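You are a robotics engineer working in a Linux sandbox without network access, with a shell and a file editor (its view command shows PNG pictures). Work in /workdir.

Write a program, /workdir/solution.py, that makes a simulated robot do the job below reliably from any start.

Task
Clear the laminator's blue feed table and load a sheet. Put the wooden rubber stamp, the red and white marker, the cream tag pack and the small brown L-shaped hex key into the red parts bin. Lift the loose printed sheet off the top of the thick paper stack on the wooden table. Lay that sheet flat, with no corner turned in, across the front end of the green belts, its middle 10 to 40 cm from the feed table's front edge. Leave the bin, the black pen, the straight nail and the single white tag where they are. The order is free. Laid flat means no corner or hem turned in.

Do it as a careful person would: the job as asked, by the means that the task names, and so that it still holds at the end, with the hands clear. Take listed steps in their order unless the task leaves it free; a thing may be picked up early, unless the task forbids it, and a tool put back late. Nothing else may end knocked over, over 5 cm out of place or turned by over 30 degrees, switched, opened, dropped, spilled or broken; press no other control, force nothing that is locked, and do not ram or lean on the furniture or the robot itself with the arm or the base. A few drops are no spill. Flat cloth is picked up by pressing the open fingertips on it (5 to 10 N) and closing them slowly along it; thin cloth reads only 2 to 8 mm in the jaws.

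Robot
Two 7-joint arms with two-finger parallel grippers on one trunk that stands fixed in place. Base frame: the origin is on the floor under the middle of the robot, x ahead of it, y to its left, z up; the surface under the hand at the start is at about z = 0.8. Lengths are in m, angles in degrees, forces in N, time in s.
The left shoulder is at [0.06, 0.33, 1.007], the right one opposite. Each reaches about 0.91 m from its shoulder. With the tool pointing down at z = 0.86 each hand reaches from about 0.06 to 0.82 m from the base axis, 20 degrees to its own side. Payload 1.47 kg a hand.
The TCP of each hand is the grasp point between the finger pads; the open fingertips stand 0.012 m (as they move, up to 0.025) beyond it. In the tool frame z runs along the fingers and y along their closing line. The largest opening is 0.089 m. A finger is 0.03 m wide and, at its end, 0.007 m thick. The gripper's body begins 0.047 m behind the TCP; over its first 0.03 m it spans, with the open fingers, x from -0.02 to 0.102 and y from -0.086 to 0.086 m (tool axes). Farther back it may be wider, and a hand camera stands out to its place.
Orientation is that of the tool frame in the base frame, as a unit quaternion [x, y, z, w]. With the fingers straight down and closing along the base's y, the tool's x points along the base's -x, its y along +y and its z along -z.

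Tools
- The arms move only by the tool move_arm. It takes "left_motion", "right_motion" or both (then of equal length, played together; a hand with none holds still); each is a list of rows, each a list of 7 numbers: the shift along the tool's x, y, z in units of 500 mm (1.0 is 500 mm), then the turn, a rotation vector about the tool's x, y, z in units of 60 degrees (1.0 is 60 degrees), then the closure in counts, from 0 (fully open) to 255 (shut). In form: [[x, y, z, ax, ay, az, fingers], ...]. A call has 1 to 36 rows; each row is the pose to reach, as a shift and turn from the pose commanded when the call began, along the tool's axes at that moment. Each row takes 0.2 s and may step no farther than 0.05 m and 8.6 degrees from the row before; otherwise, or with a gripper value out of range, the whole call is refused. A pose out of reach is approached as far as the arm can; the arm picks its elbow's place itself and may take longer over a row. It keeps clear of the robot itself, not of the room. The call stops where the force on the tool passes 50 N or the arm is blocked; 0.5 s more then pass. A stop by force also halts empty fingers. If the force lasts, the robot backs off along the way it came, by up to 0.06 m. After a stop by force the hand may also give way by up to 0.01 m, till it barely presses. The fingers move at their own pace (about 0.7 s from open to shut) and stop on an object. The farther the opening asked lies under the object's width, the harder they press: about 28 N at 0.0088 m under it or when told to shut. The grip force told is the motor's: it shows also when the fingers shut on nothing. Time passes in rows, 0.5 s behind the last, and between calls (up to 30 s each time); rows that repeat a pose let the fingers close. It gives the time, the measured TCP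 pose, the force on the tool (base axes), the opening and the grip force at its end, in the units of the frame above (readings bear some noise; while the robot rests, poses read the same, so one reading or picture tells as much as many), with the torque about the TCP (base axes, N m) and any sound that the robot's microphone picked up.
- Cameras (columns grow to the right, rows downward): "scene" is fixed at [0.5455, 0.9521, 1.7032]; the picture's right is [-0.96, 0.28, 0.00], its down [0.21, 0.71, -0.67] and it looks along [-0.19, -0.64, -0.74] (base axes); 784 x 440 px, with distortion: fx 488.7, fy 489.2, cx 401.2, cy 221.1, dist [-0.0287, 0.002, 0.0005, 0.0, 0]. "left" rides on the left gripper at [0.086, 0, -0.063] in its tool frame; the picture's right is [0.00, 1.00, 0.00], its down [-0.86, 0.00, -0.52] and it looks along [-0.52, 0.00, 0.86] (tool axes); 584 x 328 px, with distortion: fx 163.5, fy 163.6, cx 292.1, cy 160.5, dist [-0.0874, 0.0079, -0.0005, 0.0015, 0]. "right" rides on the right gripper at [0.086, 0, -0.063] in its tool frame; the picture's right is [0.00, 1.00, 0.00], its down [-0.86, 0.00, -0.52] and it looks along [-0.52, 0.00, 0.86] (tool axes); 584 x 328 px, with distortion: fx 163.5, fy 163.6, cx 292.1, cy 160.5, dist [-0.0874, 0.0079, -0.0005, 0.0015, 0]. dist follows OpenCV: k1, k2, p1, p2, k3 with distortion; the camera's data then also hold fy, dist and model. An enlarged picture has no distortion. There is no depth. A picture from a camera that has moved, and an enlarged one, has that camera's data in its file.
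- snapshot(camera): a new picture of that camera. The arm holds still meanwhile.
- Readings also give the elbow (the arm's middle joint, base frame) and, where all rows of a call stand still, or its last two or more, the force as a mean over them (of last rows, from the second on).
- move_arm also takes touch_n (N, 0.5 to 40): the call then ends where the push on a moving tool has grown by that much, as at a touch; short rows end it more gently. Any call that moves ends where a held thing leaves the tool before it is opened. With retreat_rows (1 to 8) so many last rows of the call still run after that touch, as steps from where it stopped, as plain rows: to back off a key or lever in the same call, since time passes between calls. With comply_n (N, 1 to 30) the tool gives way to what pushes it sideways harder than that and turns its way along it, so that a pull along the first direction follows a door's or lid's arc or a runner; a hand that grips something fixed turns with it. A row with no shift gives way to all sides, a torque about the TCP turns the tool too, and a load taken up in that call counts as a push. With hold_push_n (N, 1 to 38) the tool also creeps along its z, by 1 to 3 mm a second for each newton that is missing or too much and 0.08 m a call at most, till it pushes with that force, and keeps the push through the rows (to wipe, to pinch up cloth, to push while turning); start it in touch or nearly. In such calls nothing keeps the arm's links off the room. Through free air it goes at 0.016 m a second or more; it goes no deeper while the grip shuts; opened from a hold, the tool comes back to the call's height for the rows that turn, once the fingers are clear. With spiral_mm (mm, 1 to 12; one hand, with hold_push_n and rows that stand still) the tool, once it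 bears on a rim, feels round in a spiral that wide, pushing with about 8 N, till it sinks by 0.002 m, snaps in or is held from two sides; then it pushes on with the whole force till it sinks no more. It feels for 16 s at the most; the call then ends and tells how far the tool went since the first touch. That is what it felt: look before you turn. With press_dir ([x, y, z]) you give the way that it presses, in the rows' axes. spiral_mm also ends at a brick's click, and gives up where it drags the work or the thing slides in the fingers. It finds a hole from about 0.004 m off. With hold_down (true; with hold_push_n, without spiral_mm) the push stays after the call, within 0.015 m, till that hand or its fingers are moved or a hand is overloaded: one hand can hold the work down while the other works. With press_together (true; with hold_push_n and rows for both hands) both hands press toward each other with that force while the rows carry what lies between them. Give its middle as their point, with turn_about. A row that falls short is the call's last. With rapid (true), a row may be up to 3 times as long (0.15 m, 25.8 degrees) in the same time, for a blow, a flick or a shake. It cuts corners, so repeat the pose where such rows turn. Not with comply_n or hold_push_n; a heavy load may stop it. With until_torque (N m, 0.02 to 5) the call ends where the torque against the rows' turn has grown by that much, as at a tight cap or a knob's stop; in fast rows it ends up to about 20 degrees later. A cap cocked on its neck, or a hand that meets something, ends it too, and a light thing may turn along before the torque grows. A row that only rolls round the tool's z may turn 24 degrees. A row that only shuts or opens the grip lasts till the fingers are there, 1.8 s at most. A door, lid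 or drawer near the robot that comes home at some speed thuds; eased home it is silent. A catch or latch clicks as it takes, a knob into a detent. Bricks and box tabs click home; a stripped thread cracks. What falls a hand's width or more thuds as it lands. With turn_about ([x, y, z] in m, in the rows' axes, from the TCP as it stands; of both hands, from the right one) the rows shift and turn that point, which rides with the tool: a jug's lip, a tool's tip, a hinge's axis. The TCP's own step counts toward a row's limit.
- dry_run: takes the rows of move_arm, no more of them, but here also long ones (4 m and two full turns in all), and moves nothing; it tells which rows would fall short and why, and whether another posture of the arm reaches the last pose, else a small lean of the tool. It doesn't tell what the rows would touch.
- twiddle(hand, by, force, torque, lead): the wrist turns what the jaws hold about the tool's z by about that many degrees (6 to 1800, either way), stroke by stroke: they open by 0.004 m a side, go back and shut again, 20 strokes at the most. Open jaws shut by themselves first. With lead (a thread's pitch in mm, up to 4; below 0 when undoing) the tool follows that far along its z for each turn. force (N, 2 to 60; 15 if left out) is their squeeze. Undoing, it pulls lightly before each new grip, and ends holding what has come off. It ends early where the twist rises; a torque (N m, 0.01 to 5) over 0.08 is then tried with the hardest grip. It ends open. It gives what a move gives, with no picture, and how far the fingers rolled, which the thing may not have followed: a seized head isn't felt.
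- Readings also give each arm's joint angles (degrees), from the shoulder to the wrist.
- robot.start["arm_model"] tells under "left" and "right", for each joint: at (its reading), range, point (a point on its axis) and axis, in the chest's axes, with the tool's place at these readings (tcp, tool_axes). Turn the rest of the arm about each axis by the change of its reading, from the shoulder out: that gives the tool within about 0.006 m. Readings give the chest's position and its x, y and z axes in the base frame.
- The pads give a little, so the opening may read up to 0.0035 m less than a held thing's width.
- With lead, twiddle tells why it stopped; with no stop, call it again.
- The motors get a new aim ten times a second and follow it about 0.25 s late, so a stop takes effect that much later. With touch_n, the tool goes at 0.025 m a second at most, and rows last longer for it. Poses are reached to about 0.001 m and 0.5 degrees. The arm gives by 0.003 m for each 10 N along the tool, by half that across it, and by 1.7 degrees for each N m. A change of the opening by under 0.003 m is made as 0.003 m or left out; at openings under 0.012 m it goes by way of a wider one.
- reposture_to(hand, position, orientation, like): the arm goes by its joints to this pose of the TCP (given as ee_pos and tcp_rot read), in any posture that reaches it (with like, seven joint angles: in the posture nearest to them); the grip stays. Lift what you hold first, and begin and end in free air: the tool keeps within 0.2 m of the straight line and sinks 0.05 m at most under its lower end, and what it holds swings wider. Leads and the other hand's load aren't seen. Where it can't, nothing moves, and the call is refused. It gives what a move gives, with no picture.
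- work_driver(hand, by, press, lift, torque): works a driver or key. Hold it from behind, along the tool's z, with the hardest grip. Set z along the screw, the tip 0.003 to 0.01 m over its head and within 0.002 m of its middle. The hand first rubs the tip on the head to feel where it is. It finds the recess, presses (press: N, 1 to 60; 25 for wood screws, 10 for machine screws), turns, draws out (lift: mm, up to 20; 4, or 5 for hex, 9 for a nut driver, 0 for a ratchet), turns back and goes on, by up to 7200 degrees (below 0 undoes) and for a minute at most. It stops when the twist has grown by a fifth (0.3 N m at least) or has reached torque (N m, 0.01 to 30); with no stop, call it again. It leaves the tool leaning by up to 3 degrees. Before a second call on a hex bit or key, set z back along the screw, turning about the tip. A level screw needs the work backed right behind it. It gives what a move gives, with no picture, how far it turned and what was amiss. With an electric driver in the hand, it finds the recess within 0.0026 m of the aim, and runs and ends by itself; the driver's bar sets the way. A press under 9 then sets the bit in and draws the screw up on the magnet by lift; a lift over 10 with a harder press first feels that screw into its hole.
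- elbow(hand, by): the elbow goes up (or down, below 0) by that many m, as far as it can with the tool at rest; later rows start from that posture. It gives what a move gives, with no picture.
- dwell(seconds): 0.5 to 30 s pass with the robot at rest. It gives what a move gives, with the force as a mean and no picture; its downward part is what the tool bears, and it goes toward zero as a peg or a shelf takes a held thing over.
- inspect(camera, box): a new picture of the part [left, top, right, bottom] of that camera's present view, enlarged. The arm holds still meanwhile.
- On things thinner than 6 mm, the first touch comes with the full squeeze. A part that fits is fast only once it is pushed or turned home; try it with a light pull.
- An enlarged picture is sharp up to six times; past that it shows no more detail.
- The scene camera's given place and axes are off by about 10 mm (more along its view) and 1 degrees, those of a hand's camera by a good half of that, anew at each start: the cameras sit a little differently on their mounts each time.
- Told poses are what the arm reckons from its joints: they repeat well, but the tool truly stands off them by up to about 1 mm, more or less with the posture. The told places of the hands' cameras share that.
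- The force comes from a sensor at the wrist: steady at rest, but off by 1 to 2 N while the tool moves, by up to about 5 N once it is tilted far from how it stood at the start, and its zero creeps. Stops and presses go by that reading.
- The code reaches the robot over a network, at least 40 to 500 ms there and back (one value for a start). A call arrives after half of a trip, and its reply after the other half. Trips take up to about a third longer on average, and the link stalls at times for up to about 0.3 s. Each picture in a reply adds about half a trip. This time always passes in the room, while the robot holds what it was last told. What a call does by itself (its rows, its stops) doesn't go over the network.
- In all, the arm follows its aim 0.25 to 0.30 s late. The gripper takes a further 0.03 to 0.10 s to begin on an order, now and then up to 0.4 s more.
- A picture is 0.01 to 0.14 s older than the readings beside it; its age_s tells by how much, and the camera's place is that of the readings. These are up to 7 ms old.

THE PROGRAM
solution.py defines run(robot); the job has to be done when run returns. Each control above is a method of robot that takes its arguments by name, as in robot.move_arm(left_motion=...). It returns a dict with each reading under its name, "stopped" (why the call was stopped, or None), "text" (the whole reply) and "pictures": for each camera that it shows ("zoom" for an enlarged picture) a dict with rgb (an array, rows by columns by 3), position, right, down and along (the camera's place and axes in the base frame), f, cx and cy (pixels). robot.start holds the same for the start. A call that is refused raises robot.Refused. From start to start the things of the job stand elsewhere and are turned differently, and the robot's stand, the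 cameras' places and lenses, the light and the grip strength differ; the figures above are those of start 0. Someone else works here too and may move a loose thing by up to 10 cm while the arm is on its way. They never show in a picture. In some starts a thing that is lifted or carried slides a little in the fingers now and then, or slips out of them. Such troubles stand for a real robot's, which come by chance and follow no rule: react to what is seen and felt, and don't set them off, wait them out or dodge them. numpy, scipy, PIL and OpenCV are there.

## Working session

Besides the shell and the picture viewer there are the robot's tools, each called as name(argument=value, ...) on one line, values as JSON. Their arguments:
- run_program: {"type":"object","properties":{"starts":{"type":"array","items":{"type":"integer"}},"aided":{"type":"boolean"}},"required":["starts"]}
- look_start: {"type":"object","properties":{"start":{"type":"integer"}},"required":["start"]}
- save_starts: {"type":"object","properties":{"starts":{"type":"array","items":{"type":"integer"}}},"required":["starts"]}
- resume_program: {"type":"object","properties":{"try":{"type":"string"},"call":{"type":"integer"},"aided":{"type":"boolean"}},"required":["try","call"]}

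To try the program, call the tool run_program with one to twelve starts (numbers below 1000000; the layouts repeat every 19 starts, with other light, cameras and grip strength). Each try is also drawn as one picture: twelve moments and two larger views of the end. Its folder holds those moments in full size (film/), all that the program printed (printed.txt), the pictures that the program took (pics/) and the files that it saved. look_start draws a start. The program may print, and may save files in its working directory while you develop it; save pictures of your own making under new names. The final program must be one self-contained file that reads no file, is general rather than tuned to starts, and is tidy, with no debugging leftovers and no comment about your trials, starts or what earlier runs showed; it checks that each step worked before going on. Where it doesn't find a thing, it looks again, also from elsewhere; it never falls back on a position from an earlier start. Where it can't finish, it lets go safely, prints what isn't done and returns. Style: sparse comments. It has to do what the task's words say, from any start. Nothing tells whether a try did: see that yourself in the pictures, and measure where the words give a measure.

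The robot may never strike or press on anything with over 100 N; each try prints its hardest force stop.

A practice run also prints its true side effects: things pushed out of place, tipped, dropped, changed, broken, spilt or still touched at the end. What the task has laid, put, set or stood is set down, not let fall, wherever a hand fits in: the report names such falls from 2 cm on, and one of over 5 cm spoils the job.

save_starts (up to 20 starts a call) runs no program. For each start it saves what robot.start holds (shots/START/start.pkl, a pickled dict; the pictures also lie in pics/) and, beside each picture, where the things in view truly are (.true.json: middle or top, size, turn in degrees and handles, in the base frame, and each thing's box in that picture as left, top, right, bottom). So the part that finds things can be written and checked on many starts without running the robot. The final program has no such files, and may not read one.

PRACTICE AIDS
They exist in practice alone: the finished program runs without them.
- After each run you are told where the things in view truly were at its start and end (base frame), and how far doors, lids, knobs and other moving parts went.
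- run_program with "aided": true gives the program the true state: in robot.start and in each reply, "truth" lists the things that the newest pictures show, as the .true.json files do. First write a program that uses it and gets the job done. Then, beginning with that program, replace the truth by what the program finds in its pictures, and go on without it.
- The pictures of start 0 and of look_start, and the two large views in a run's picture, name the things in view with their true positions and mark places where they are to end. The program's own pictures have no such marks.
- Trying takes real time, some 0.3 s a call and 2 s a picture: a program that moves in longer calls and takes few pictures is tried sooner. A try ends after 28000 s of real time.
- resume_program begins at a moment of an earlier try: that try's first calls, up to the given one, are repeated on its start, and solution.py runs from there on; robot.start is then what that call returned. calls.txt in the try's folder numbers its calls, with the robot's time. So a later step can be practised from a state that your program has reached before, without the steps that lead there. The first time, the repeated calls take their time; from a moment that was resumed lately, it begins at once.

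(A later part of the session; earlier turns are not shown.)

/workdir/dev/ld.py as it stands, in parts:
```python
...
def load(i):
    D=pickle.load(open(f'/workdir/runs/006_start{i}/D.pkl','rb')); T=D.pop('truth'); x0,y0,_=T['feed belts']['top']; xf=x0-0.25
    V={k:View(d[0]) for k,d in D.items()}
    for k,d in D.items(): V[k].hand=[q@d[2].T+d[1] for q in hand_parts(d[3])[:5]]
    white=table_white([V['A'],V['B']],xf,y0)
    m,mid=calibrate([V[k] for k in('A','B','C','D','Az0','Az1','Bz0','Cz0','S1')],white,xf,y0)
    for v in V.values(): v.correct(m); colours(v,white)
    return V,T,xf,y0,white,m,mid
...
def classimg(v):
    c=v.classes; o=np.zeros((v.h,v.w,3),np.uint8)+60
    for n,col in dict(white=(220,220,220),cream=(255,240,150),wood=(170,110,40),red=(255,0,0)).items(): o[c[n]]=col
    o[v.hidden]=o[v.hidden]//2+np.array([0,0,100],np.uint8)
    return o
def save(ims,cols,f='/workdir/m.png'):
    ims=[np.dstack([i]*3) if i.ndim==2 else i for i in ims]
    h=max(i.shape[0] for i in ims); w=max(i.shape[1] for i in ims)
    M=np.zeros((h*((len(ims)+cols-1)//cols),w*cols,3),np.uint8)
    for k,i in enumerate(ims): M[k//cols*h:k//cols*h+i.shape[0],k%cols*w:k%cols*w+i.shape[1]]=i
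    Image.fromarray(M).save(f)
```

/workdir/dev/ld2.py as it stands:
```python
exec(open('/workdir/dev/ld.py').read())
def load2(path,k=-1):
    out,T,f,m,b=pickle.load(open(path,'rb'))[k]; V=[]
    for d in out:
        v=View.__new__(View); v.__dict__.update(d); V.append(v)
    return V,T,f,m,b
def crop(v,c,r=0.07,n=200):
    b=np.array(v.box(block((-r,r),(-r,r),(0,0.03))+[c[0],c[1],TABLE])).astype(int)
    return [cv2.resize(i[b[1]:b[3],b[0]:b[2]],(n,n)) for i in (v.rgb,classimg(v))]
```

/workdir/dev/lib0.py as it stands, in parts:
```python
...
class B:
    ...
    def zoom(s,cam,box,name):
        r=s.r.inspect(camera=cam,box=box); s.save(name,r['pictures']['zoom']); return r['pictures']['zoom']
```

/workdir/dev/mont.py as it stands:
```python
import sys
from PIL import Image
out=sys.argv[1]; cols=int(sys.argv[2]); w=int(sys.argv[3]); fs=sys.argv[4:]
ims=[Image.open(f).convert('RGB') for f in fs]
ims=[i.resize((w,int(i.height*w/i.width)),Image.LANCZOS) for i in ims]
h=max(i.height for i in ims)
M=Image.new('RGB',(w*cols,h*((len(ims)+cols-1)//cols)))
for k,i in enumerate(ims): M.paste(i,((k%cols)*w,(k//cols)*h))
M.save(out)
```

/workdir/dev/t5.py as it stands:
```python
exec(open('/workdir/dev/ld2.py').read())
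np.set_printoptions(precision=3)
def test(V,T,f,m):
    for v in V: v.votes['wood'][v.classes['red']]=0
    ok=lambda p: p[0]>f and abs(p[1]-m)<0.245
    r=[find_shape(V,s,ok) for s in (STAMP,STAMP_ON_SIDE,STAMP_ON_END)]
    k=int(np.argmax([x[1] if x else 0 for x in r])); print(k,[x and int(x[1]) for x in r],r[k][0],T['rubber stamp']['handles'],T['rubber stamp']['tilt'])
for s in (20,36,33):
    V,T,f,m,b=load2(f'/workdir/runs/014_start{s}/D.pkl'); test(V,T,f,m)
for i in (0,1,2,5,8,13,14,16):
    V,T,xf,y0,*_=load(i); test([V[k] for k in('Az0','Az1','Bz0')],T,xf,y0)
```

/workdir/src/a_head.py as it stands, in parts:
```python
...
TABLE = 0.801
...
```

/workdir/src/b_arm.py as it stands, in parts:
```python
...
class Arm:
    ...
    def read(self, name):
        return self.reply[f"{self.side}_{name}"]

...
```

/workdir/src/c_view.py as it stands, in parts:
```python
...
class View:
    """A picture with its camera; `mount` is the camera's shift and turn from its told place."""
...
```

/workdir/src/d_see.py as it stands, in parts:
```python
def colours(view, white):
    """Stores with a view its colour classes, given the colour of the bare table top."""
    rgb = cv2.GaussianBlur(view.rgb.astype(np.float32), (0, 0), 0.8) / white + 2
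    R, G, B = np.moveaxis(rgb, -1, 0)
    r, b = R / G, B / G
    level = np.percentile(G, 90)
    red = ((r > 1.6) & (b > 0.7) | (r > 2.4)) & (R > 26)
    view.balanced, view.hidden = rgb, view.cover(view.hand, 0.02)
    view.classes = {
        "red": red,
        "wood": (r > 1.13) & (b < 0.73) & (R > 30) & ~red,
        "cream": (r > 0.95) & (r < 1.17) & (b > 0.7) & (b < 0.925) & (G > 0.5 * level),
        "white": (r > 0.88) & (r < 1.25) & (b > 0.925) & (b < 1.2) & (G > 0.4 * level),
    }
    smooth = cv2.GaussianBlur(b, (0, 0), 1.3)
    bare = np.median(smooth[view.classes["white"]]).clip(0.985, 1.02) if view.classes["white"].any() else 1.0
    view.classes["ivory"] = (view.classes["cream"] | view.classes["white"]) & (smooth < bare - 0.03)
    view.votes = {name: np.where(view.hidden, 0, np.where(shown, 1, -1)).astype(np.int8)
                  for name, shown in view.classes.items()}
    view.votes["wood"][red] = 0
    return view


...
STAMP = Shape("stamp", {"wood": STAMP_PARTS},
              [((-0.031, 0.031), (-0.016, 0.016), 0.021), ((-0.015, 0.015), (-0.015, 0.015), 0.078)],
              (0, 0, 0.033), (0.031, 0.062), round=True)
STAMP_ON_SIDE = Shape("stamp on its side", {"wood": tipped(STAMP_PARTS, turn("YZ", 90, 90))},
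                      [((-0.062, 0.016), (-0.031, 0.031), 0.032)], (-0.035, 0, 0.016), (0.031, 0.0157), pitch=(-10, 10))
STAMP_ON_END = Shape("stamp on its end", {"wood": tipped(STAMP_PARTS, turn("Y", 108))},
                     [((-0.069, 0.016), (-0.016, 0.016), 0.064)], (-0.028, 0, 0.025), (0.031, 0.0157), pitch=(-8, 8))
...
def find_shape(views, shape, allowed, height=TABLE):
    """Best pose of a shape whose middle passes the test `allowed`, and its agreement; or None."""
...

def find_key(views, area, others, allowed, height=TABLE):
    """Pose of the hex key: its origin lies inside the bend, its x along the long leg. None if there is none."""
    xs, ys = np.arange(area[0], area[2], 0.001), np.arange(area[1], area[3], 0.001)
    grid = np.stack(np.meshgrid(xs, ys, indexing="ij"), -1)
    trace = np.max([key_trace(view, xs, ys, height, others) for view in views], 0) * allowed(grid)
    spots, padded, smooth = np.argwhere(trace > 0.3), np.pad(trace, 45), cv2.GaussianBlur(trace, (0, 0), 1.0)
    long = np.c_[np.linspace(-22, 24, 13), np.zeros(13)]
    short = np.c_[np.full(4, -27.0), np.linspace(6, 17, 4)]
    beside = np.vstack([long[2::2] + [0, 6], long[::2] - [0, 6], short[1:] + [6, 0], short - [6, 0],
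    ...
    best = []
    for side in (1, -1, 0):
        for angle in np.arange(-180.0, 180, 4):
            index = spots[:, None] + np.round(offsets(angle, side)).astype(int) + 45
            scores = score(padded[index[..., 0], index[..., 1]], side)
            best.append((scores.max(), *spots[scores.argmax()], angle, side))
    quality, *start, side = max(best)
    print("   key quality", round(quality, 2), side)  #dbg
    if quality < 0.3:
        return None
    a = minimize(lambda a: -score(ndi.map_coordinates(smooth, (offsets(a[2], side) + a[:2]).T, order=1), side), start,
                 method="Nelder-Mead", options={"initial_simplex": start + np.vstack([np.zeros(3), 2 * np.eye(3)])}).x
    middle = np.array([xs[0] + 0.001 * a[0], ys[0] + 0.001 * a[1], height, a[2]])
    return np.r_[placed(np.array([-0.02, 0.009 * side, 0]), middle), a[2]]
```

View /workdir/m.png

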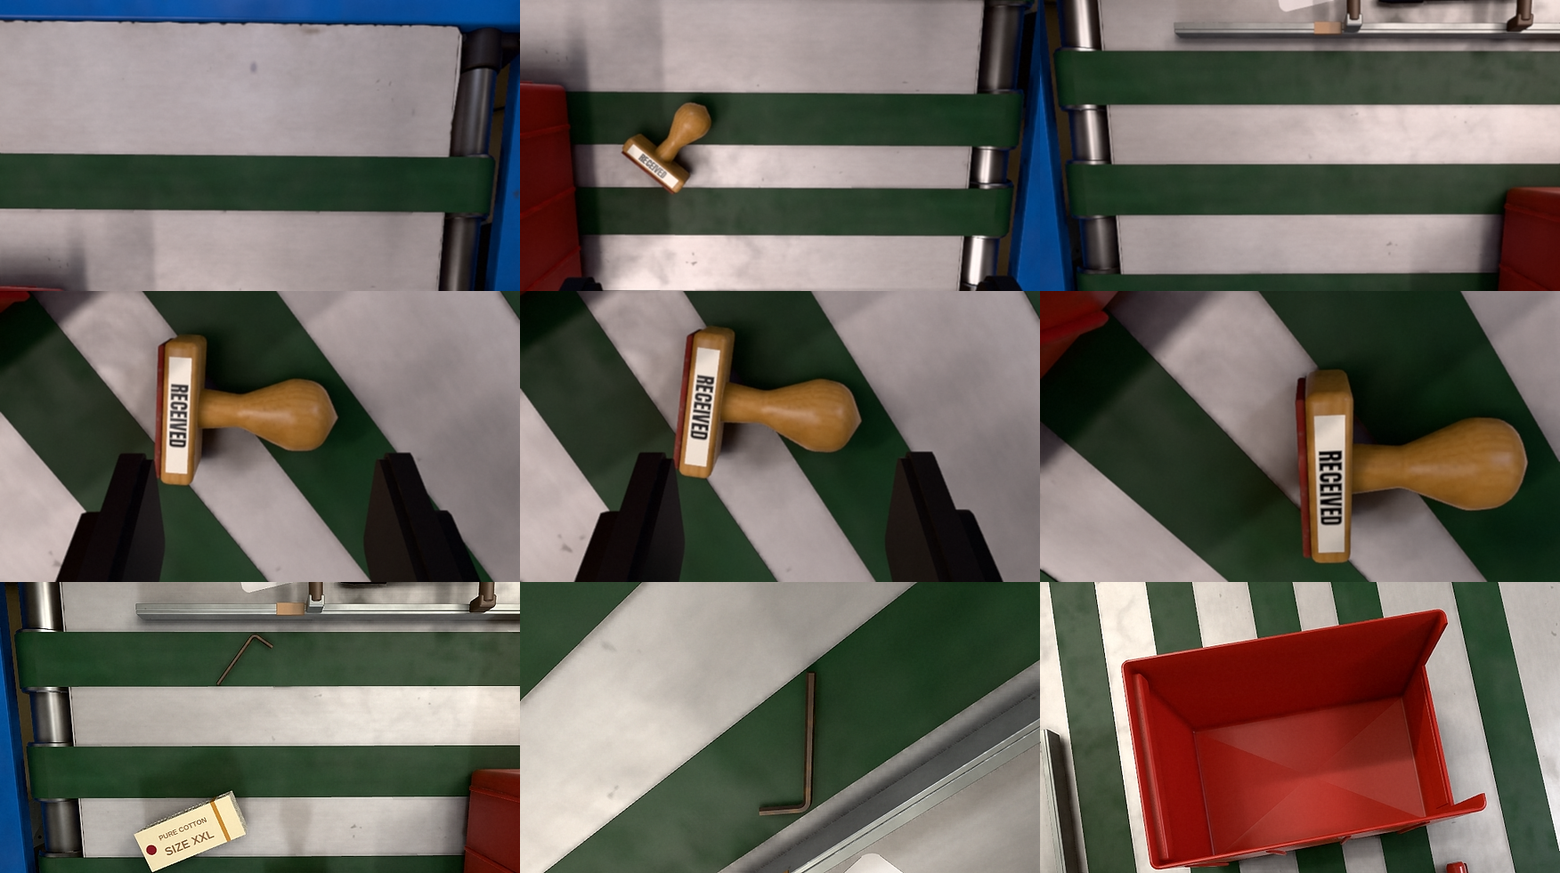

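```bash
cd /workdir && cat summ.py; python3 - <<'E'
import json,glob
for i in range(19):
    T={}
    for f in glob.glob(f'shots/{i}/**/*.true.json',recursive=True)+glob.glob(f'pics/*{i}*.true.json')[:0]:
        d=json.load(open(f))
        for t in (d if isinstance(d,list) else d.get('things',d)):
            T[t['name']]=t
    if i==14: 
        for n in T: print(n,{k:v for k,v in T[n].items() if k not in('box','name')})
    if not T: print(i,glob.glob(f'shots/{i}/*')); continue
    x0,y0,_=T['feed belts']['top']; xf=x0-.25
    print(i,round(xf,2),y0,*[f"{n[:6]} {T[n]['centre'][0]-xf:.3f} {T[n]['centre'][1]-y0:.3f} {T[n]['yaw']:.0f} |" for n in('rubber stamp','hex key','outsize tag pack','marker pen') if n in T])
E
```

```text
import json,pickle,sys,numpy as np
for i in map(int,sys.argv[1:]):
    s=pickle.load(open(f'shots/{i}/start.pkl','rb'))
    th={}
    for c in ['scene','left','right']:
        for t in json.load(open(f'shots/{i}/pics/000_{c}.true.json'))['things']: th[t['name']]=t
    print(i,'L',s['left_ee_pos'],s['left_tcp_rot'],'R',s['right_ee_pos'],s['right_tcp_rot'],'chest',s['chest position'],'cam',s['pictures']['scene']['position'],s['pictures']['scene']['along'], s['pictures']['left']['f'], s['pictures']['left']['rgb'].shape)
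    for n,t in sorted(th.items()):
        print('   ',n,{k:v for k,v in t.items() if k not in('name','box','handles','own_corners','lies_open','top_z')})
0 0.19 0.115 rubber 0.320 -0.223 -102 | hex ke 0.355 0.110 74 | outsiz 0.145 -0.152 -83 | marker 0.250 -0.135 0 |
1 0.19 0.215 rubber 0.310 0.111 -81 | hex ke 0.397 0.105 -29 | outsiz 0.132 -0.006 -11 | marker 0.278 -0.165 161 |
2 0.19 0.115 rubber 0.319 0.056 -124 | hex ke 0.311 -0.096 103 | outsiz 0.136 -0.004 101 | marker 0.213 -0.158 -14 |
3 0.19 0.115 rubber 0.340 -0.045 -90 | hex ke 0.242 -0.008 -90 | outsiz 0.130 0.055 -90 | marker 0.250 -0.135 0 |
4 0.19 0.165 rubber 0.373 0.104 -76 | hex ke 0.227 -0.094 -66 | outsiz 0.334 0.048 -26 | marker 0.206 -0.167 -171 |
5 0.19 0.165 rubber 0.312 0.106 -150 | hex ke 0.233 0.109 -165 | outsiz 0.177 0.207 165 | marker 0.191 -0.146 -6 |
6 0.19 0.165 rubber 0.340 -0.045 -90 | hex ke 0.242 -0.008 -90 | outsiz 0.130 0.055 -90 | marker 0.250 -0.135 0 |
7 0.19 0.115 rubber 0.355 0.046 123 | hex ke 0.172 -0.092 131 | outsiz 0.243 0.206 9 | marker 0.257 0.065 3 |
8 0.19 0.115 rubber 0.340 -0.045 -90 | hex ke 0.242 -0.008 -90 | outsiz 0.130 0.055 -90 | marker 0.250 -0.135 0 |
9 0.19 0.165 rubber 0.340 -0.045 -90 | hex ke 0.242 -0.008 -90 | outsiz 0.130 0.055 -90 | marker 0.250 -0.135 0 |
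10 0.19 0.165 rubber 0.340 -0.045 -90 | hex ke 0.242 -0.007 -90 | outsiz 0.130 0.055 -90 | marker 0.250 -0.135 0 |
11 0.19 0.115 rubber 0.340 -0.045 -90 | hex ke 0.242 -0.007 -90 | outsiz 0.130 0.055 -90 | marker 0.250 -0.135 0 |
12 0.19 0.115 rubber 0.418 -0.002 77 | hex ke 0.195 -0.174 -31 | outsiz 0.238 0.072 -124 | marker 0.341 -0.144 7 |
13 0.24 0.065 rubber 0.282 0.153 151 | hex ke 0.123 0.002 -172 | outsiz 0.253 0.060 -165 | marker 0.315 -0.154 -27 |
rubber stamp {'centre': [0.492, 0.156, 0.84], 'size': [0.062, 0.032, 0.078], 'yaw': 6.0, 'tilt': 0, 'foot_top_z': [0.801, 0.88], 'handles': [[0.492, 0.156, 0.862]]}
parts bin {'centre': [0.73, 0.16, 0.864], 'size': [0.15, 0.235, 0.125], 'yaw': 0.0, 'tilt': 0, 'foot_top_z': [0.802, 0.927], 'handles': [[0.73, 0.046, 0.866]]}
hex key {'centre': [0.444, 0.373, 0.803], 'size': [0.049, 0.049, 0.003], 'yaw': -96.0, 'tilt': 0, 'foot_top_z': [0.801, 0.805]}
outsize tag pack {'centre': [0.394, 0.22, 0.819], 'size': [0.092, 0.039, 0.036], 'yaw': 22.0, 'tilt': 0, 'foot_top_z': [0.801, 0.837]}
marker pen {'centre': [0.548, 0.03, 0.809], 'size': [0.135, 0.02, 0.018], 'yaw': 1.0, 'tilt': 0, 'foot_top_z': [0.8, 0.818]}
printed sheet {'centre': [0.395, 0.761, 1.048], 'corners': [[0.59, 0.568, 1.048], [0.499, 1.016, 1.048], [0.2, 0.955, 1.048], [0.291, 0.507, 1.048]], 'top_z': 1.048, 'own_corners': [[0.2, 0.955, 1.048], [0.291, 0.507, 1.048], [0.59, 0.568, 1.048], [0.499, 1.016, 1.048]], 'lies_open': 1.0}
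feed belts {'top': [0.44, 0.165, 0.802], 'size': [0.48, 0.32], 'yaw': -90.0}
14 0.19 0.165 rubber 0.302 -0.009 6 | hex ke 0.254 0.208 -96 | outsiz 0.204 0.055 22 | marker 0.358 -0.135 1 |
15 0.19 0.115 rubber 0.340 -0.045 -90 | hex ke 0.242 -0.008 -90 | outsiz 0.130 0.055 -90 | marker 0.250 -0.135 0 |
16 0.19 0.165 rubber 0.340 -0.045 -90 | hex ke 0.242 -0.007 -90 | outsiz 0.130 0.055 -90 | marker 0.250 -0.135 0 |
17 0.19 0.115 rubber 0.235 0.067 -6 | hex ke 0.242 -0.099 179 | outsiz 0.280 0.162 170 | marker 0.164 -0.174 4 |
18 0.19 0.115 rubber 0.340 -0.045 -90 | hex ke 0.242 -0.007 -90 | outsiz 0.130 0.055 -90 | marker 0.250 -0.135 0 |
```

```bash
cd /workdir && python3 dev/mont.py m.png 1 1168 runs/017_start109/pics/022_zoom.png; cat runs/017_start109/pics/022_zoom.json; head -c 1500 runs/017_start109/calls.txt; cat dev/e8.py
```

```text
{"position": [0.4612, 0.3048, 1.2093], "right": [1.0, -0.0018, 0.0003], "down": [-0.0019, -0.9812, 0.1931], "along": [-0.0002, -0.1931, -0.9812], "f": 491.5, "cx": 306.2, "cy": 271.4, "age_s": 0.027}1 3.9 s move_arm
2 9.0 s reposture_to
3 12.3 s move_arm
4 12.6 s snapshot
5 13.9 s move_arm
6 17.2 s move_arm
7 17.5 s snapshot
8 21.0 s move_arm
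9 21.3 s snapshot
10 24.3 s move_arm
11 24.6 s snapshot
12 27.6 s move_arm
13 27.8 s snapshot
14 29.2 s move_arm
15 31.2 s move_arm
16 31.5 s snapshot
17 35.1 s move_arm
18 35.4 s inspect
19 41.1 s move_arm
20 41.4 s inspect
21 41.9 s inspect
22 49.3 s move_arm
23 49.6 s inspect
24 51.0 s move_arm
25 53.6 s move_arm
26 55.8 s move_arm
27 57.6 s move_arm
28 62.7 s move_arm
29 62.9 s inspect
30 66.7 s move_arm
31 66.9 s inspect
32 67.4 s inspect
33 73.2 s move_arm
34 73.4 s inspect
35 85.3 s move_arm
36 85.6 s inspect
37 87.0 s move_arm
38 89.6 s move_arm
39 91.9 s move_arm
40 93.8 s move_arm
41 98.6 s move_arm
42 98.9 s inspect
43 102.5 s move_arm
44 102.8 s inspect
45 103.2 s inspect
46 109.0 s move_arm
47 109.3 s inspect
48 116.1 s move_arm
49 116.4 s inspect
50 117.8 s move_arm
51 120.5 s move_arm
52 122.8 s move_arm
53 124.6 s move_arm
54 128.2 s move_arm
55 128.5 s inspect
56 132.1 s move_arm
57 132.4 s inspect
58 132.9 s inspect
59 138.7 s move_arm
60 139.0 s inspect
61 146.2 s move_arm
62 146.5 s inspect
63 148.0 s move_arm
64 150.9 s move_arm
65 152.9 s move_arm
66 155.2 s move_arm
67 156.8 s move_arm
68 158.8 s move_arm
69 161.9 s move_arm
70 162.1 s snapshot
71 168.7 s move_arm
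72 171.2 s move_arm
73 173.4 s move_arm
74 175.2 s move_arm
75 177.1 s move_arm
76 178.3 s move_arm
77 181.4 s move_arm
78 181.7 s inspect
79 185.3 def run(robot):
    import sys, pickle; sys.stdout = open("log.txt", "w", 1); np.set_printoptions(precision=3, suppress=True, linewidth=200)
    place = Workplace(robot); place.find_table(); c=Clearing(place); c.survey(); arm=place.left
    D=[]
    def truth(r): return {t['name']:t for t in r['truth'] if 'centre' in t}
    def shots():
        out=[]
        for spot,yaw,pitch,patches in LOOKS:
            place.stand(spot,yaw,pitch)
            for patch in patches:
                v=place.look(place.patch(*patch)); out.append(v.__dict__)
        T=truth(robot.snapshot(camera='left')); D.append((out,T,place.front,place.middle,place.bin))
        pickle.dump(D,open('D.pkl','wb'))
        for n in ('rubber stamp','outsize tag pack'): print(n,{k:v for k,v in T.get(n,{}).items() if k not in('name','box')})
    mode=int(round(place.eye.white[0]*1000))%2
    for name,spot in (('stamp',(0.36,-0.02)),('tag pack',(0.2,0.1))):
        shape,pose=c.lying[name]
        q,S=grips(shape,np.zeros(1),np.zeros(1),np.zeros(1))
        p,R=placed(q[0],pose),turn('Z',pose[3]+(90 if name=='stamp' and MODE(place) else 0))@S[0]
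        if abs(wrap(heading(R[:,0])))>100: R=turn('Z',180)@R
        arm.width=0.06; place.rise(arm); arm.move([*p[:2],1.0],R); arm.move(p,touch_n=5); arm.grip(0); arm.move([*p[:2],0.97])
        if name=='tag pack': p=place.at(0.2,0.1,0) if not MODE(place) else place.at(0.17,0.06,0); arm.move([*p[:2],0.97],facing(0))
        arm.move([*p[:2],0.97],facing(0)); arm.move([*p[:2],0.93],turn('X',60 if name=='stamp' else 72)@facing(0),step=0.02)
        arm.move([*p[:2],0.85],touch_n=3); arm.grip(0.08 if name=='stamp' else 0.046); arm.move(arm.p-0.06*arm.R[:,2]*[1,1,0],step=0.01 if name=='stamp' else 0.04); arm.move([*p[:2],1.02]); arm.move(arm.p,facing(0))
    shots()
    print(c.run())
def MODE(place): return place.middle>0.14
```

View /workdir/m.png

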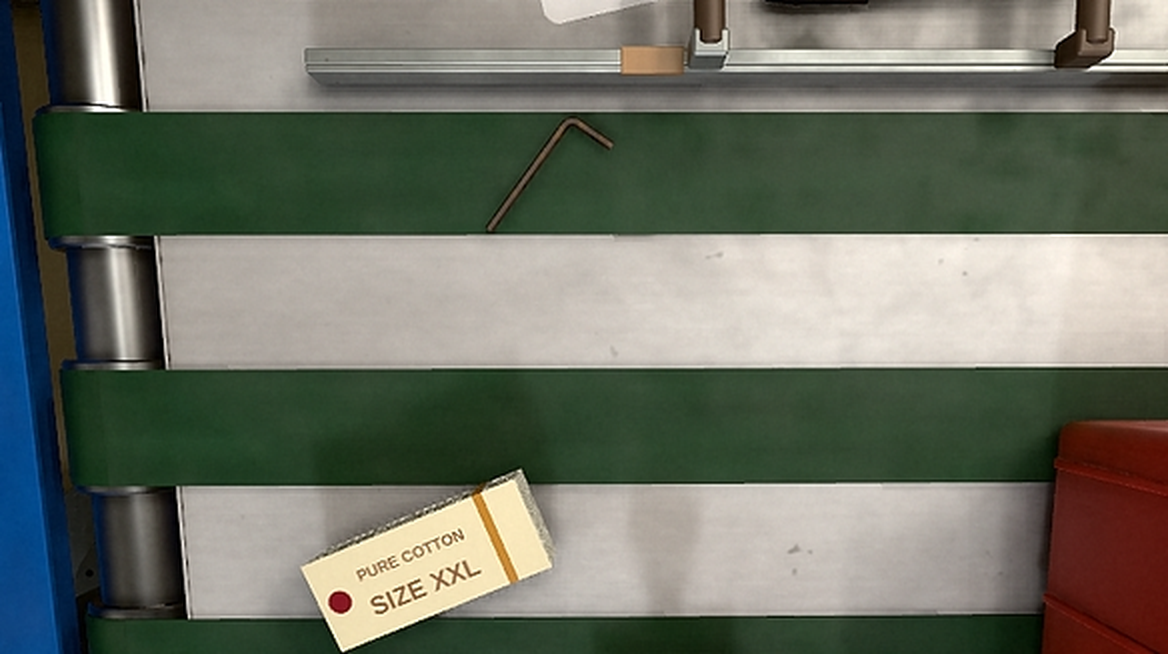

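```bash
cd /workdir && grep -B7 -A9 "Trying" runs/017_start107/log.txt | grep -v stand | cut -c1-260; echo; grep -B5 -A9 "Trying" runs/017_start106/log.txt | grep -v stand| cut -c1-260; echo; for d in runs/013_* runs/017_*; do echo -n "$d: "; grep -A1 "key quality" $d/log.txt | grep -v '^--' | paste - - | awk '{printf "%s%s ", substr($5,1,1), $3}'; echo; done; grep -h "^plan tag" runs/017_start100/log.txt runs/013_start26/log.txt
```

```text
   key quality 0.16 -1
survey {'stamp': ('stamp', array([ 0.609 ,  0.1125,  0.801 , 72.    ])), 'tag pack': ('tag pack', array([   0.4294,    0.1859,    0.801 , -124.3595])), 'marker': ('marker', array([ 0.531 , -0.0279,  0.801 ,  6.4415]))}
plan marker [-243.   12.   -4.    4.    7.  119.    1.    1.    1.] [37.  9. 23. 14.] 0.24
close marker [ 0.5075 -0.1902  0.      0.3998]
   stop left stopped in row 2 (left hand): the force on the tool changed by as much as was asked; the c [0.5322, -0.0275, 0.8451] [0.6, 0.3, 0.5] 0.0347
   down [0.0003 0.0005 0.0149] [0.6, 0.3, 0.5]
Trying again: the fingers met something beside the marker.
   bin [0.7306 0.1102 0.801  0.1389] 0.9300589390962672
   in bin marker None [0.7306 0.1102 0.805  0.1389]
   key quality 0.06 -1
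survey {'stamp': ('stamp', array([ 0.609 ,  0.1121,  0.801 , 72.9241])), 'tag pack': ('tag pack', array([   0.4287,    0.1851,    0.801 , -124.3595])), 'marker': ('marker', array([ 0.5841, -0.0516,  0.801 ,  4.7034]))}
plan marker [-14.  13.   0.   5.  -3. -63.   0.  -1.   0.] [23.  9. 23. 14.] 0.25
close marker [-0.1608 -0.9725  0.     -0.4276]

survey {'stamp': ('stamp', array([  0.5304,   0.0712,   0.801 , -94.1517])), 'tag pack': ('tag pack', array([  0.3238,   0.171 ,   0.801 , -89.1494])), 'marker': ('marker', array([ 0.4403, -0.0187,  0.801 ,  0.4276]))}
plan marker [152.  11.  -4.   3.   9. 118.   0.   0.   1.] [31.  9. 25. 13.] 0.24
close marker [ 0.8235  1.1464  0.     -0.8552]
   down [0. 0. 0.] [0.1, -0.2, 0.2]
   gripped [0. 0. 0.] 0.0 [0.2, 0.0, 0.3]
Trying again: the marker was missed.
   bin [0.7298 0.1105 0.801  0.174 ] 0.8374125874125874
   in bin marker None [0.7298 0.1105 0.805  0.174 ]
   key quality 0.02 1
survey {'stamp': ('stamp', array([ 0.5302,  0.0715,  0.801 , 85.8483])), 'tag pack': ('tag pack', array([  0.3243,   0.1718,   0.801 , -92.5517])), 'marker': ('marker', array([ 0.3637, -0.0535,  0.801 , -5.9861]))}
plan marker [102.  12.  -2.   6.  10. 118.  -0.  -0.   2.] [37.  9. 21. 15.] 0.24
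close marker [ 2.1717 -0.8564  0.      0.4276]

runs/013_start19: s0.98 c1.0 i0.89 s0.08 s0.09 s0.09 s0.08 s0.07 
runs/013_start22: s0.99 c1.0 i0.92 s0.14 s0.06 s0.07 s0.06 
runs/013_start25: s0.93 c0.99 i0.8 s0.14 s0.06 s0.04 s0.06 
runs/013_start26: s0.69 c1.0 i0.99 s0.08 s0.09 s0.11 s0.13 s0.06 s0.04 
runs/013_start29: s0.96 c0.99 i0.85 s0.06 s0.05 s0.05 s0.02 s0.02 
runs/013_start32: s1.0 c1.0 i0.64 s0.09 s0.07 s0.05 s0.02 
runs/017_start100: s1.0 c1.0 i0.83 s0.08 s0.08 s0.08 s0.05 
runs/017_start103: s0.85 c0.91 i0.85 s0.01 s0.03 s0.02 s0.02 
runs/017_start104: s0.93 c0.98 i0.88 s0.09 s0.06 s0.02 s0.04 s0.65 s0.69 s0.65 s0.63 s0.62 s0.65 s0.63 s0.61 s0.67 c0.79 i0.69 s0.63 c0.83 i0.77 s0.05 s0.05 
runs/017_start106: s0.89 c0.94 i0.97 s0.08 s0.02 s0.02 s0.02 s0.03 
runs/017_start107: s0.96 c1.0 i0.85 s0.16 s0.06 s0.15 s0.07 s0.02 
runs/017_start109: s1.0 c1.0 i0.25 s0.99 c0.99 i0.2 s1.0 c1.0 i0.21 s1.0 s1.0 s1.0 s0.99 c1.0 i0.65 s1.0 c0.99 i0.68 s1.0 c1.0 i0.71 s1.0 c1.0 i0.72 s1.0 c0.99 i0.71 s1.0 c1.0 i0.74 s1.0 
runs/017_start110: s0.96 c0.97 i0.83 s0.06 s0.1 s0.06 s0.03 s0.1 
runs/017_start111: s0.91 c0.98 i0.83 s0.03 s0.02 s0.02 s0.02 
runs/017_start112: s0.93 c1.0 i0.95 s0.31 s0.25 s0.5 s0.02 s0.31 s0.04 s0.04 
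runs/017_start97: s0.6 c0.93 i0.86 s0.05 s0.06 s0.07 s0.02 s0.02 
runs/017_start98: s0.98 c1.0 i0.92 s0.02 s0.06 s0.02 s0.04 
runs/017_start99: s0.89 c1.0 i0.88 s0.11 s0.1 s0.12 s0.1 
plan tag pack [-30.   7.  27.   0. -44.  -2.  -8.   3.   7.] [-2. 11. 21. 19.] 4.32
plan tag pack [ -3.  10.  26.   0. -48.   0.  -5.   3.  11.] [ 0. 12. 22. 20.] 2.95
plan tag pack [174.  30.  28.   4. -66. 180. -19.   0.   1.] [ 1.  5. 21. 12.] 3.52 0.034999999999999996
plan tag pack [  93.   28.   28.    3.  -65. -183.  -17.    3.    3.] [-0.  6. 20. 13.] 4.05 0.034999999999999996
plan tag pack [ 99.  16. -22.   1. -66. 179.   2.   3.  12.] [21.  5. 20. 17.] 0.8 0.04
plan tag pack [161.  16. -24.  -0. -64. 180.   1.   4.  11.] [18.  4. 22. 17.] 0.91 0.034999999999999996
```

```bash
cd /workdir && python3 - <<'E'
import re
def sub(f,a,b):
    s=open(f).read(); assert s.count(a)==1,(f,a,s.count(a)); open(f,'w').write(s.replace(a,b))
sub('src/d_see.py','''    smooth = cv2.GaussianBlur(b, (0, 0), 1.3)
''','''    view.classes["wood"] = labelled(view.classes["wood"], red)
    smooth = cv2.GaussianBlur(b, (0, 0), 1.3)
''')
sub('src/d_see.py','''def colours(view, white):''','''def labelled(wood, red):
    """The wood together with the label that it frames."""
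    framed = ndi.binary_fill_holes(ndi.binary_closing(wood | red, iterations=2))
    patches, count = ndi.label(framed)
    wooden = ndi.mean(wood, patches, np.arange(count + 1)) > 0.35
    return wood | wooden[patches] & framed & ~red


def colours(view, white):''')
sub('src/d_see.py','''def find_key(views, area, others, allowed, height=TABLE):''','''def find_key(views, area, others, allowed, height=TABLE, least=0.3):''')
sub('src/d_see.py','if quality < 0.3:','if quality < least:')
E
cat > dev/ld3.py <<'E'
exec(open('/workdir/dev/ld.py').read())
import re
np.set_printoptions(precision=3)
def info(run):
    l=[x for x in open(f'/workdir/runs/{run}/log.txt') if x.startswith('table')][0]
    n=[float(x) for x in re.findall(r'-?\d+\.?\d*(?:e[-+]\d+)?',l)]
    return n[0],n[1],np.array(n[2:8])/1000,np.array(n[8:11],np.float32)
def pic(run,name):
    f,m,mount,white=info(run)
    d=json.load(open(f'/workdir/runs/{run}/pics/{name}.json')); d['rgb']=np.array(Image.open(f'/workdir/runs/{run}/pics/{name}.png').convert('RGB'))
    return colours(View(d,mount),white)
E
python3 - <<'E'
exec(open('/workdir/dev/ld3.py').read())
run='017_start104'; ims=[]
for names in (['151_zoom','152_zoom','154_zoom'],['163_zoom','164_zoom','167_zoom'],['180_zoom','181_zoom','184_zoom'],['157_zoom'],['169_zoom'],['284_zoom'],['022_zoom','025_zoom','026_zoom'],['137_zoom']):
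    V=[pic(run,n) for n in names]; t=time.time()
    r=[find_shape(V,s,lambda p:p[0]<0.65) for s in (STAMP,STAMP_ON_SIDE,STAMP_ON_END)]
    print(names,[x and (int(x[1]),x[0]) for x in r],time.time()-t)
    v=V[len(V)//2]; ims.append(classimg(v))
save(ims,3)
E
```

```text
['151_zoom', '152_zoom', '154_zoom'] [(2293, array([ 0.561,  0.099,  0.801, 50.772])), (3685, array([   0.54 ,    0.076,    0.801, -131.523])), (3110, array([   0.54 ,    0.075,    0.801, -127.271]))] 0.6147570610046387
['163_zoom', '164_zoom', '167_zoom'] [(2277, array([   0.559,    0.101,    0.801, -128.303])), (3746, array([   0.54 ,    0.076,    0.801, -131.045])), (3119, array([   0.541,    0.075,    0.801, -125.982]))] 0.6062159538269043
['180_zoom', '181_zoom', '184_zoom'] [(2291, array([ 0.56 ,  0.1  ,  0.801, 54.455])), (3703, array([   0.541,    0.076,    0.801, -129.135])), (3130, array([   0.541,    0.075,    0.801, -126.842]))] 0.5710132122039795
['157_zoom'] [(4791, array([   0.567,    0.101,    0.801, -156.938])), (13674, array([   0.54 ,    0.076,    0.801, -132.   ])), (11116, array([   0.54 ,    0.076,    0.801, -137.588]))] 0.15737581253051758
['169_zoom'] [(4456, array([ 0.566,  0.095,  0.801, 34.152])), (13852, array([   0.541,    0.076,    0.801, -131.523])), (10677, array([   0.541,    0.076,    0.801, -137.588]))] 0.17490100860595703
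['284_zoom'] [None, (21478, array([   0.542,    0.077,    0.801, -126.748])), (13024, array([   0.542,    0.076,    0.801, -140.597]))] 0.1453409194946289
['022_zoom', '025_zoom', '026_zoom'] [(2912, array([  0.53 ,   0.12 ,   0.801, -92.303])), None, None] 0.7245001792907715
['137_zoom'] [(17661, array([  0.529,   0.119,   0.801, -90.455])), None, None] 0.20374131202697754
```

View /workdir/m.png

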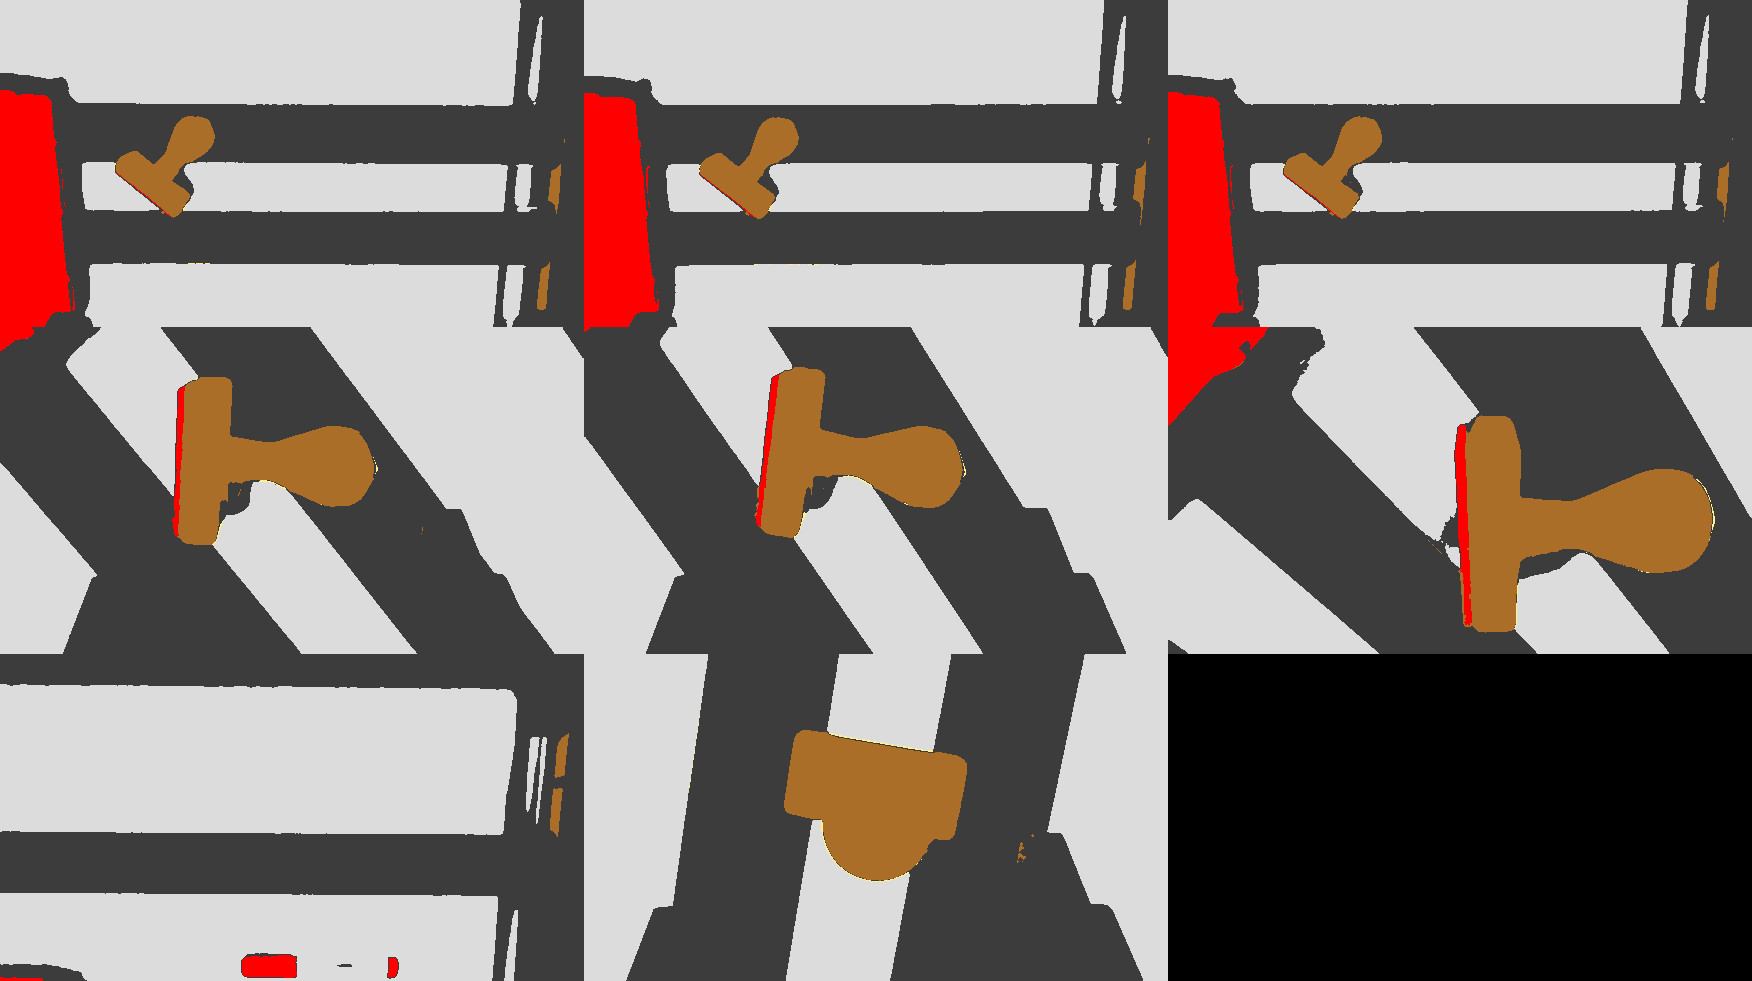

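```bash
cd /workdir && python3 - <<'E'
exec(open('/workdir/dev/ld3.py').read())
run='017_start104'; ims=[]
f,m,mount,white=info(run)
for sg in (1,1.5,2,3):
    V=[pic(run,n) for n in ['151_zoom','152_zoom','154_zoom']]
    for v in V: v.rgb=cv2.GaussianBlur(v.rgb,(0,0),sg); colours(v,white)
    r=[find_shape(V,s,lambda p:p[0]<0.65) for s in (STAMP,STAMP_ON_SIDE,STAMP_ON_END)]
    print(sg,[x and (int(x[1]),x[0]) for x in r])
    ims+= [cv2.resize(i[100:240,90:240],None,fx=2,fy=2,interpolation=0) for i in (V[1].rgb,classimg(V[1]))]
for r in ('017_start97','013_start26'):
    import os
    z=sorted(glob.glob(f'/workdir/runs/{r}/pics/*zoom.png'))[0]; ims.append(cv2.resize(np.array(Image.open(z).convert('RGB'))[150:290,250:400],None,fx=2,fy=2))
save(ims,5)
E
```

```text
1 [(1722, array([ 0.554,  0.089,  0.801, 42.455])), None, (1131, array([ 0.571,  0.107,  0.801, 41.122]))]
1.5 [(1735, array([   0.555,    0.089,    0.801, -139.393])), None, (1123, array([ 0.57 ,  0.106,  0.801, 41.122]))]
2 [(1750, array([ 0.552,  0.089,  0.801, 48.   ])), None, (1149, array([ 0.57 ,  0.108,  0.801, 43.701]))]
3 [(1818, array([ 0.551,  0.091,  0.801, 51.697])), None, (1142, array([ 0.569,  0.103,  0.801, 37.683]))]
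```

View /workdir/m.png

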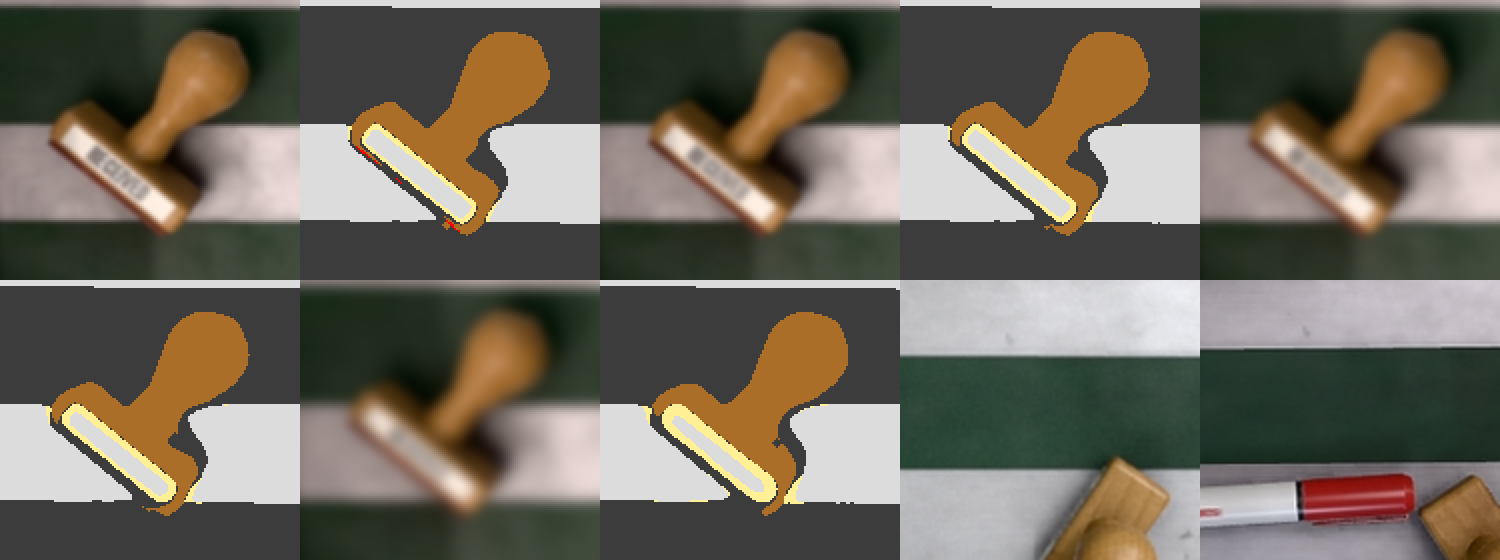

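```bash
cd /workdir && python3 - <<'E'
def sub(f,a,b):
    s=open(f).read(); assert s.count(a)==1,(f,a,s.count(a)); open(f,'w').write(s.replace(a,b))
s=open('src/d_see.py').read()
a=s.index('def labelled'); b=s.index('def colours')
s=s[:a]+'''def labelled(wood, warm):
    """The wood together with the label that it frames."""
    frame = ndi.binary_closing(warm, iterations=2)
    holes, count = ndi.label(ndi.binary_fill_holes(frame) & ~frame)
    grown = ndi.grey_dilation(holes, 9) * (warm | (holes > 0))
    wooden = np.bincount(grown[wood], minlength=count + 1) > 0.3 * np.bincount(grown[warm], minlength=count + 1)
    return wood | wooden[grown] & (grown > 0)


'''+s[b:]
open('src/d_see.py','w').write(s)
sub('src/d_see.py','labelled(view.classes["wood"], red)','labelled(view.classes["wood"], r > 1.13) & ~red')
E
python3 - <<'E'
exec(open('/workdir/dev/ld3.py').read())
run='017_start104'; ims=[]
f,m,mount,white=info(run)
for sg in (0.01,1,1.5,2,3):
    V=[pic(run,n) for n in ['151_zoom','152_zoom','154_zoom']]
    t=time.time()
    for v in V: v.rgb=cv2.GaussianBlur(v.rgb,(0,0),sg); colours(v,white)
    t=time.time()-t
    r=[find_shape(V,s,lambda p:p[0]<0.65) for s in (STAMP,STAMP_ON_SIDE,STAMP_ON_END)]
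    print(sg,[x and (int(x[1]),x[0]) for x in r],t)
    ims+= [classimg(V[1])]
for n in ('157_zoom','137_zoom','022_zoom','302_zoom'):
    ims.append(classimg(pic(run,n)))
save(ims,3)
E
python3 dev/t5.py
```

```text
0.01 [(2295, array([ 0.562,  0.101,  0.801, 50.772])), (3919, array([   0.54 ,    0.076,    0.801, -131.045])), (3155, array([   0.54 ,    0.075,    0.801, -127.271]))] 0.04157519340515137
1 [(2343, array([ 0.561,  0.1  ,  0.801, 52.621])), (3916, array([   0.54 ,    0.077,    0.801, -131.045])), (3201, array([   0.541,    0.076,    0.801, -129.421]))] 0.03635811805725098
1.5 [(2373, array([ 0.561,  0.1  ,  0.801, 50.772])), (3920, array([   0.541,    0.076,    0.801, -132.   ])), (3202, array([   0.541,    0.076,    0.801, -126.412]))] 0.036718130111694336
2 [(2424, array([ 0.56 ,  0.102,  0.801, 53.545])), (3955, array([   0.541,    0.076,    0.801, -130.09 ])), (3185, array([   0.541,    0.076,    0.801, -132.43 ]))] 0.036112308502197266
3 [(2540, array([ 0.561,  0.101,  0.801, 52.607])), (3934, array([   0.541,    0.076,    0.801, -130.09 ])), (3199, array([   0.54 ,    0.076,    0.801, -126.412]))] 0.03725934028625488
2 [1550, None, 1861] [  0.501   0.304   0.801 -89.122] [[0.5, 0.304, 0.817]] 107
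1 [2039, 3833, 2631] [  0.424   0.179   0.801 -88.297] [[0.424, 0.178, 0.816]] 91
2 [1711, None, 2356] [  0.493   0.121   0.801 -89.122] [[0.493, 0.122, 0.816]] 110
0 [3241, None, None] [ 0.509 -0.107  0.801 81.228] [[0.51, -0.108, 0.862]] 0
0 [3448, None, None] [ 0.503  0.328  0.801 97.848] [[0.5, 0.326, 0.862]] 0
0 [4999, None, None] [   0.509    0.17     0.801 -118.152] [[0.509, 0.17, 0.862]] 1
0 [4444, None, None] [   0.503    0.272    0.801 -148.621] [[0.502, 0.271, 0.862]] 0
0 [3071, None, None] [ 0.53   0.07   0.801 84.924] [[0.53, 0.07, 0.862]] 0
0 [2643, None, None] [  0.523   0.216   0.801 -29.545] [[0.522, 0.218, 0.862]] 2
0 [2208, None, None] [ 0.492  0.157  0.801 11.076] [[0.492, 0.156, 0.862]] 0
0 [2990, None, None] [  0.53    0.12    0.801 -93.228] [[0.53, 0.12, 0.862]] 0
```

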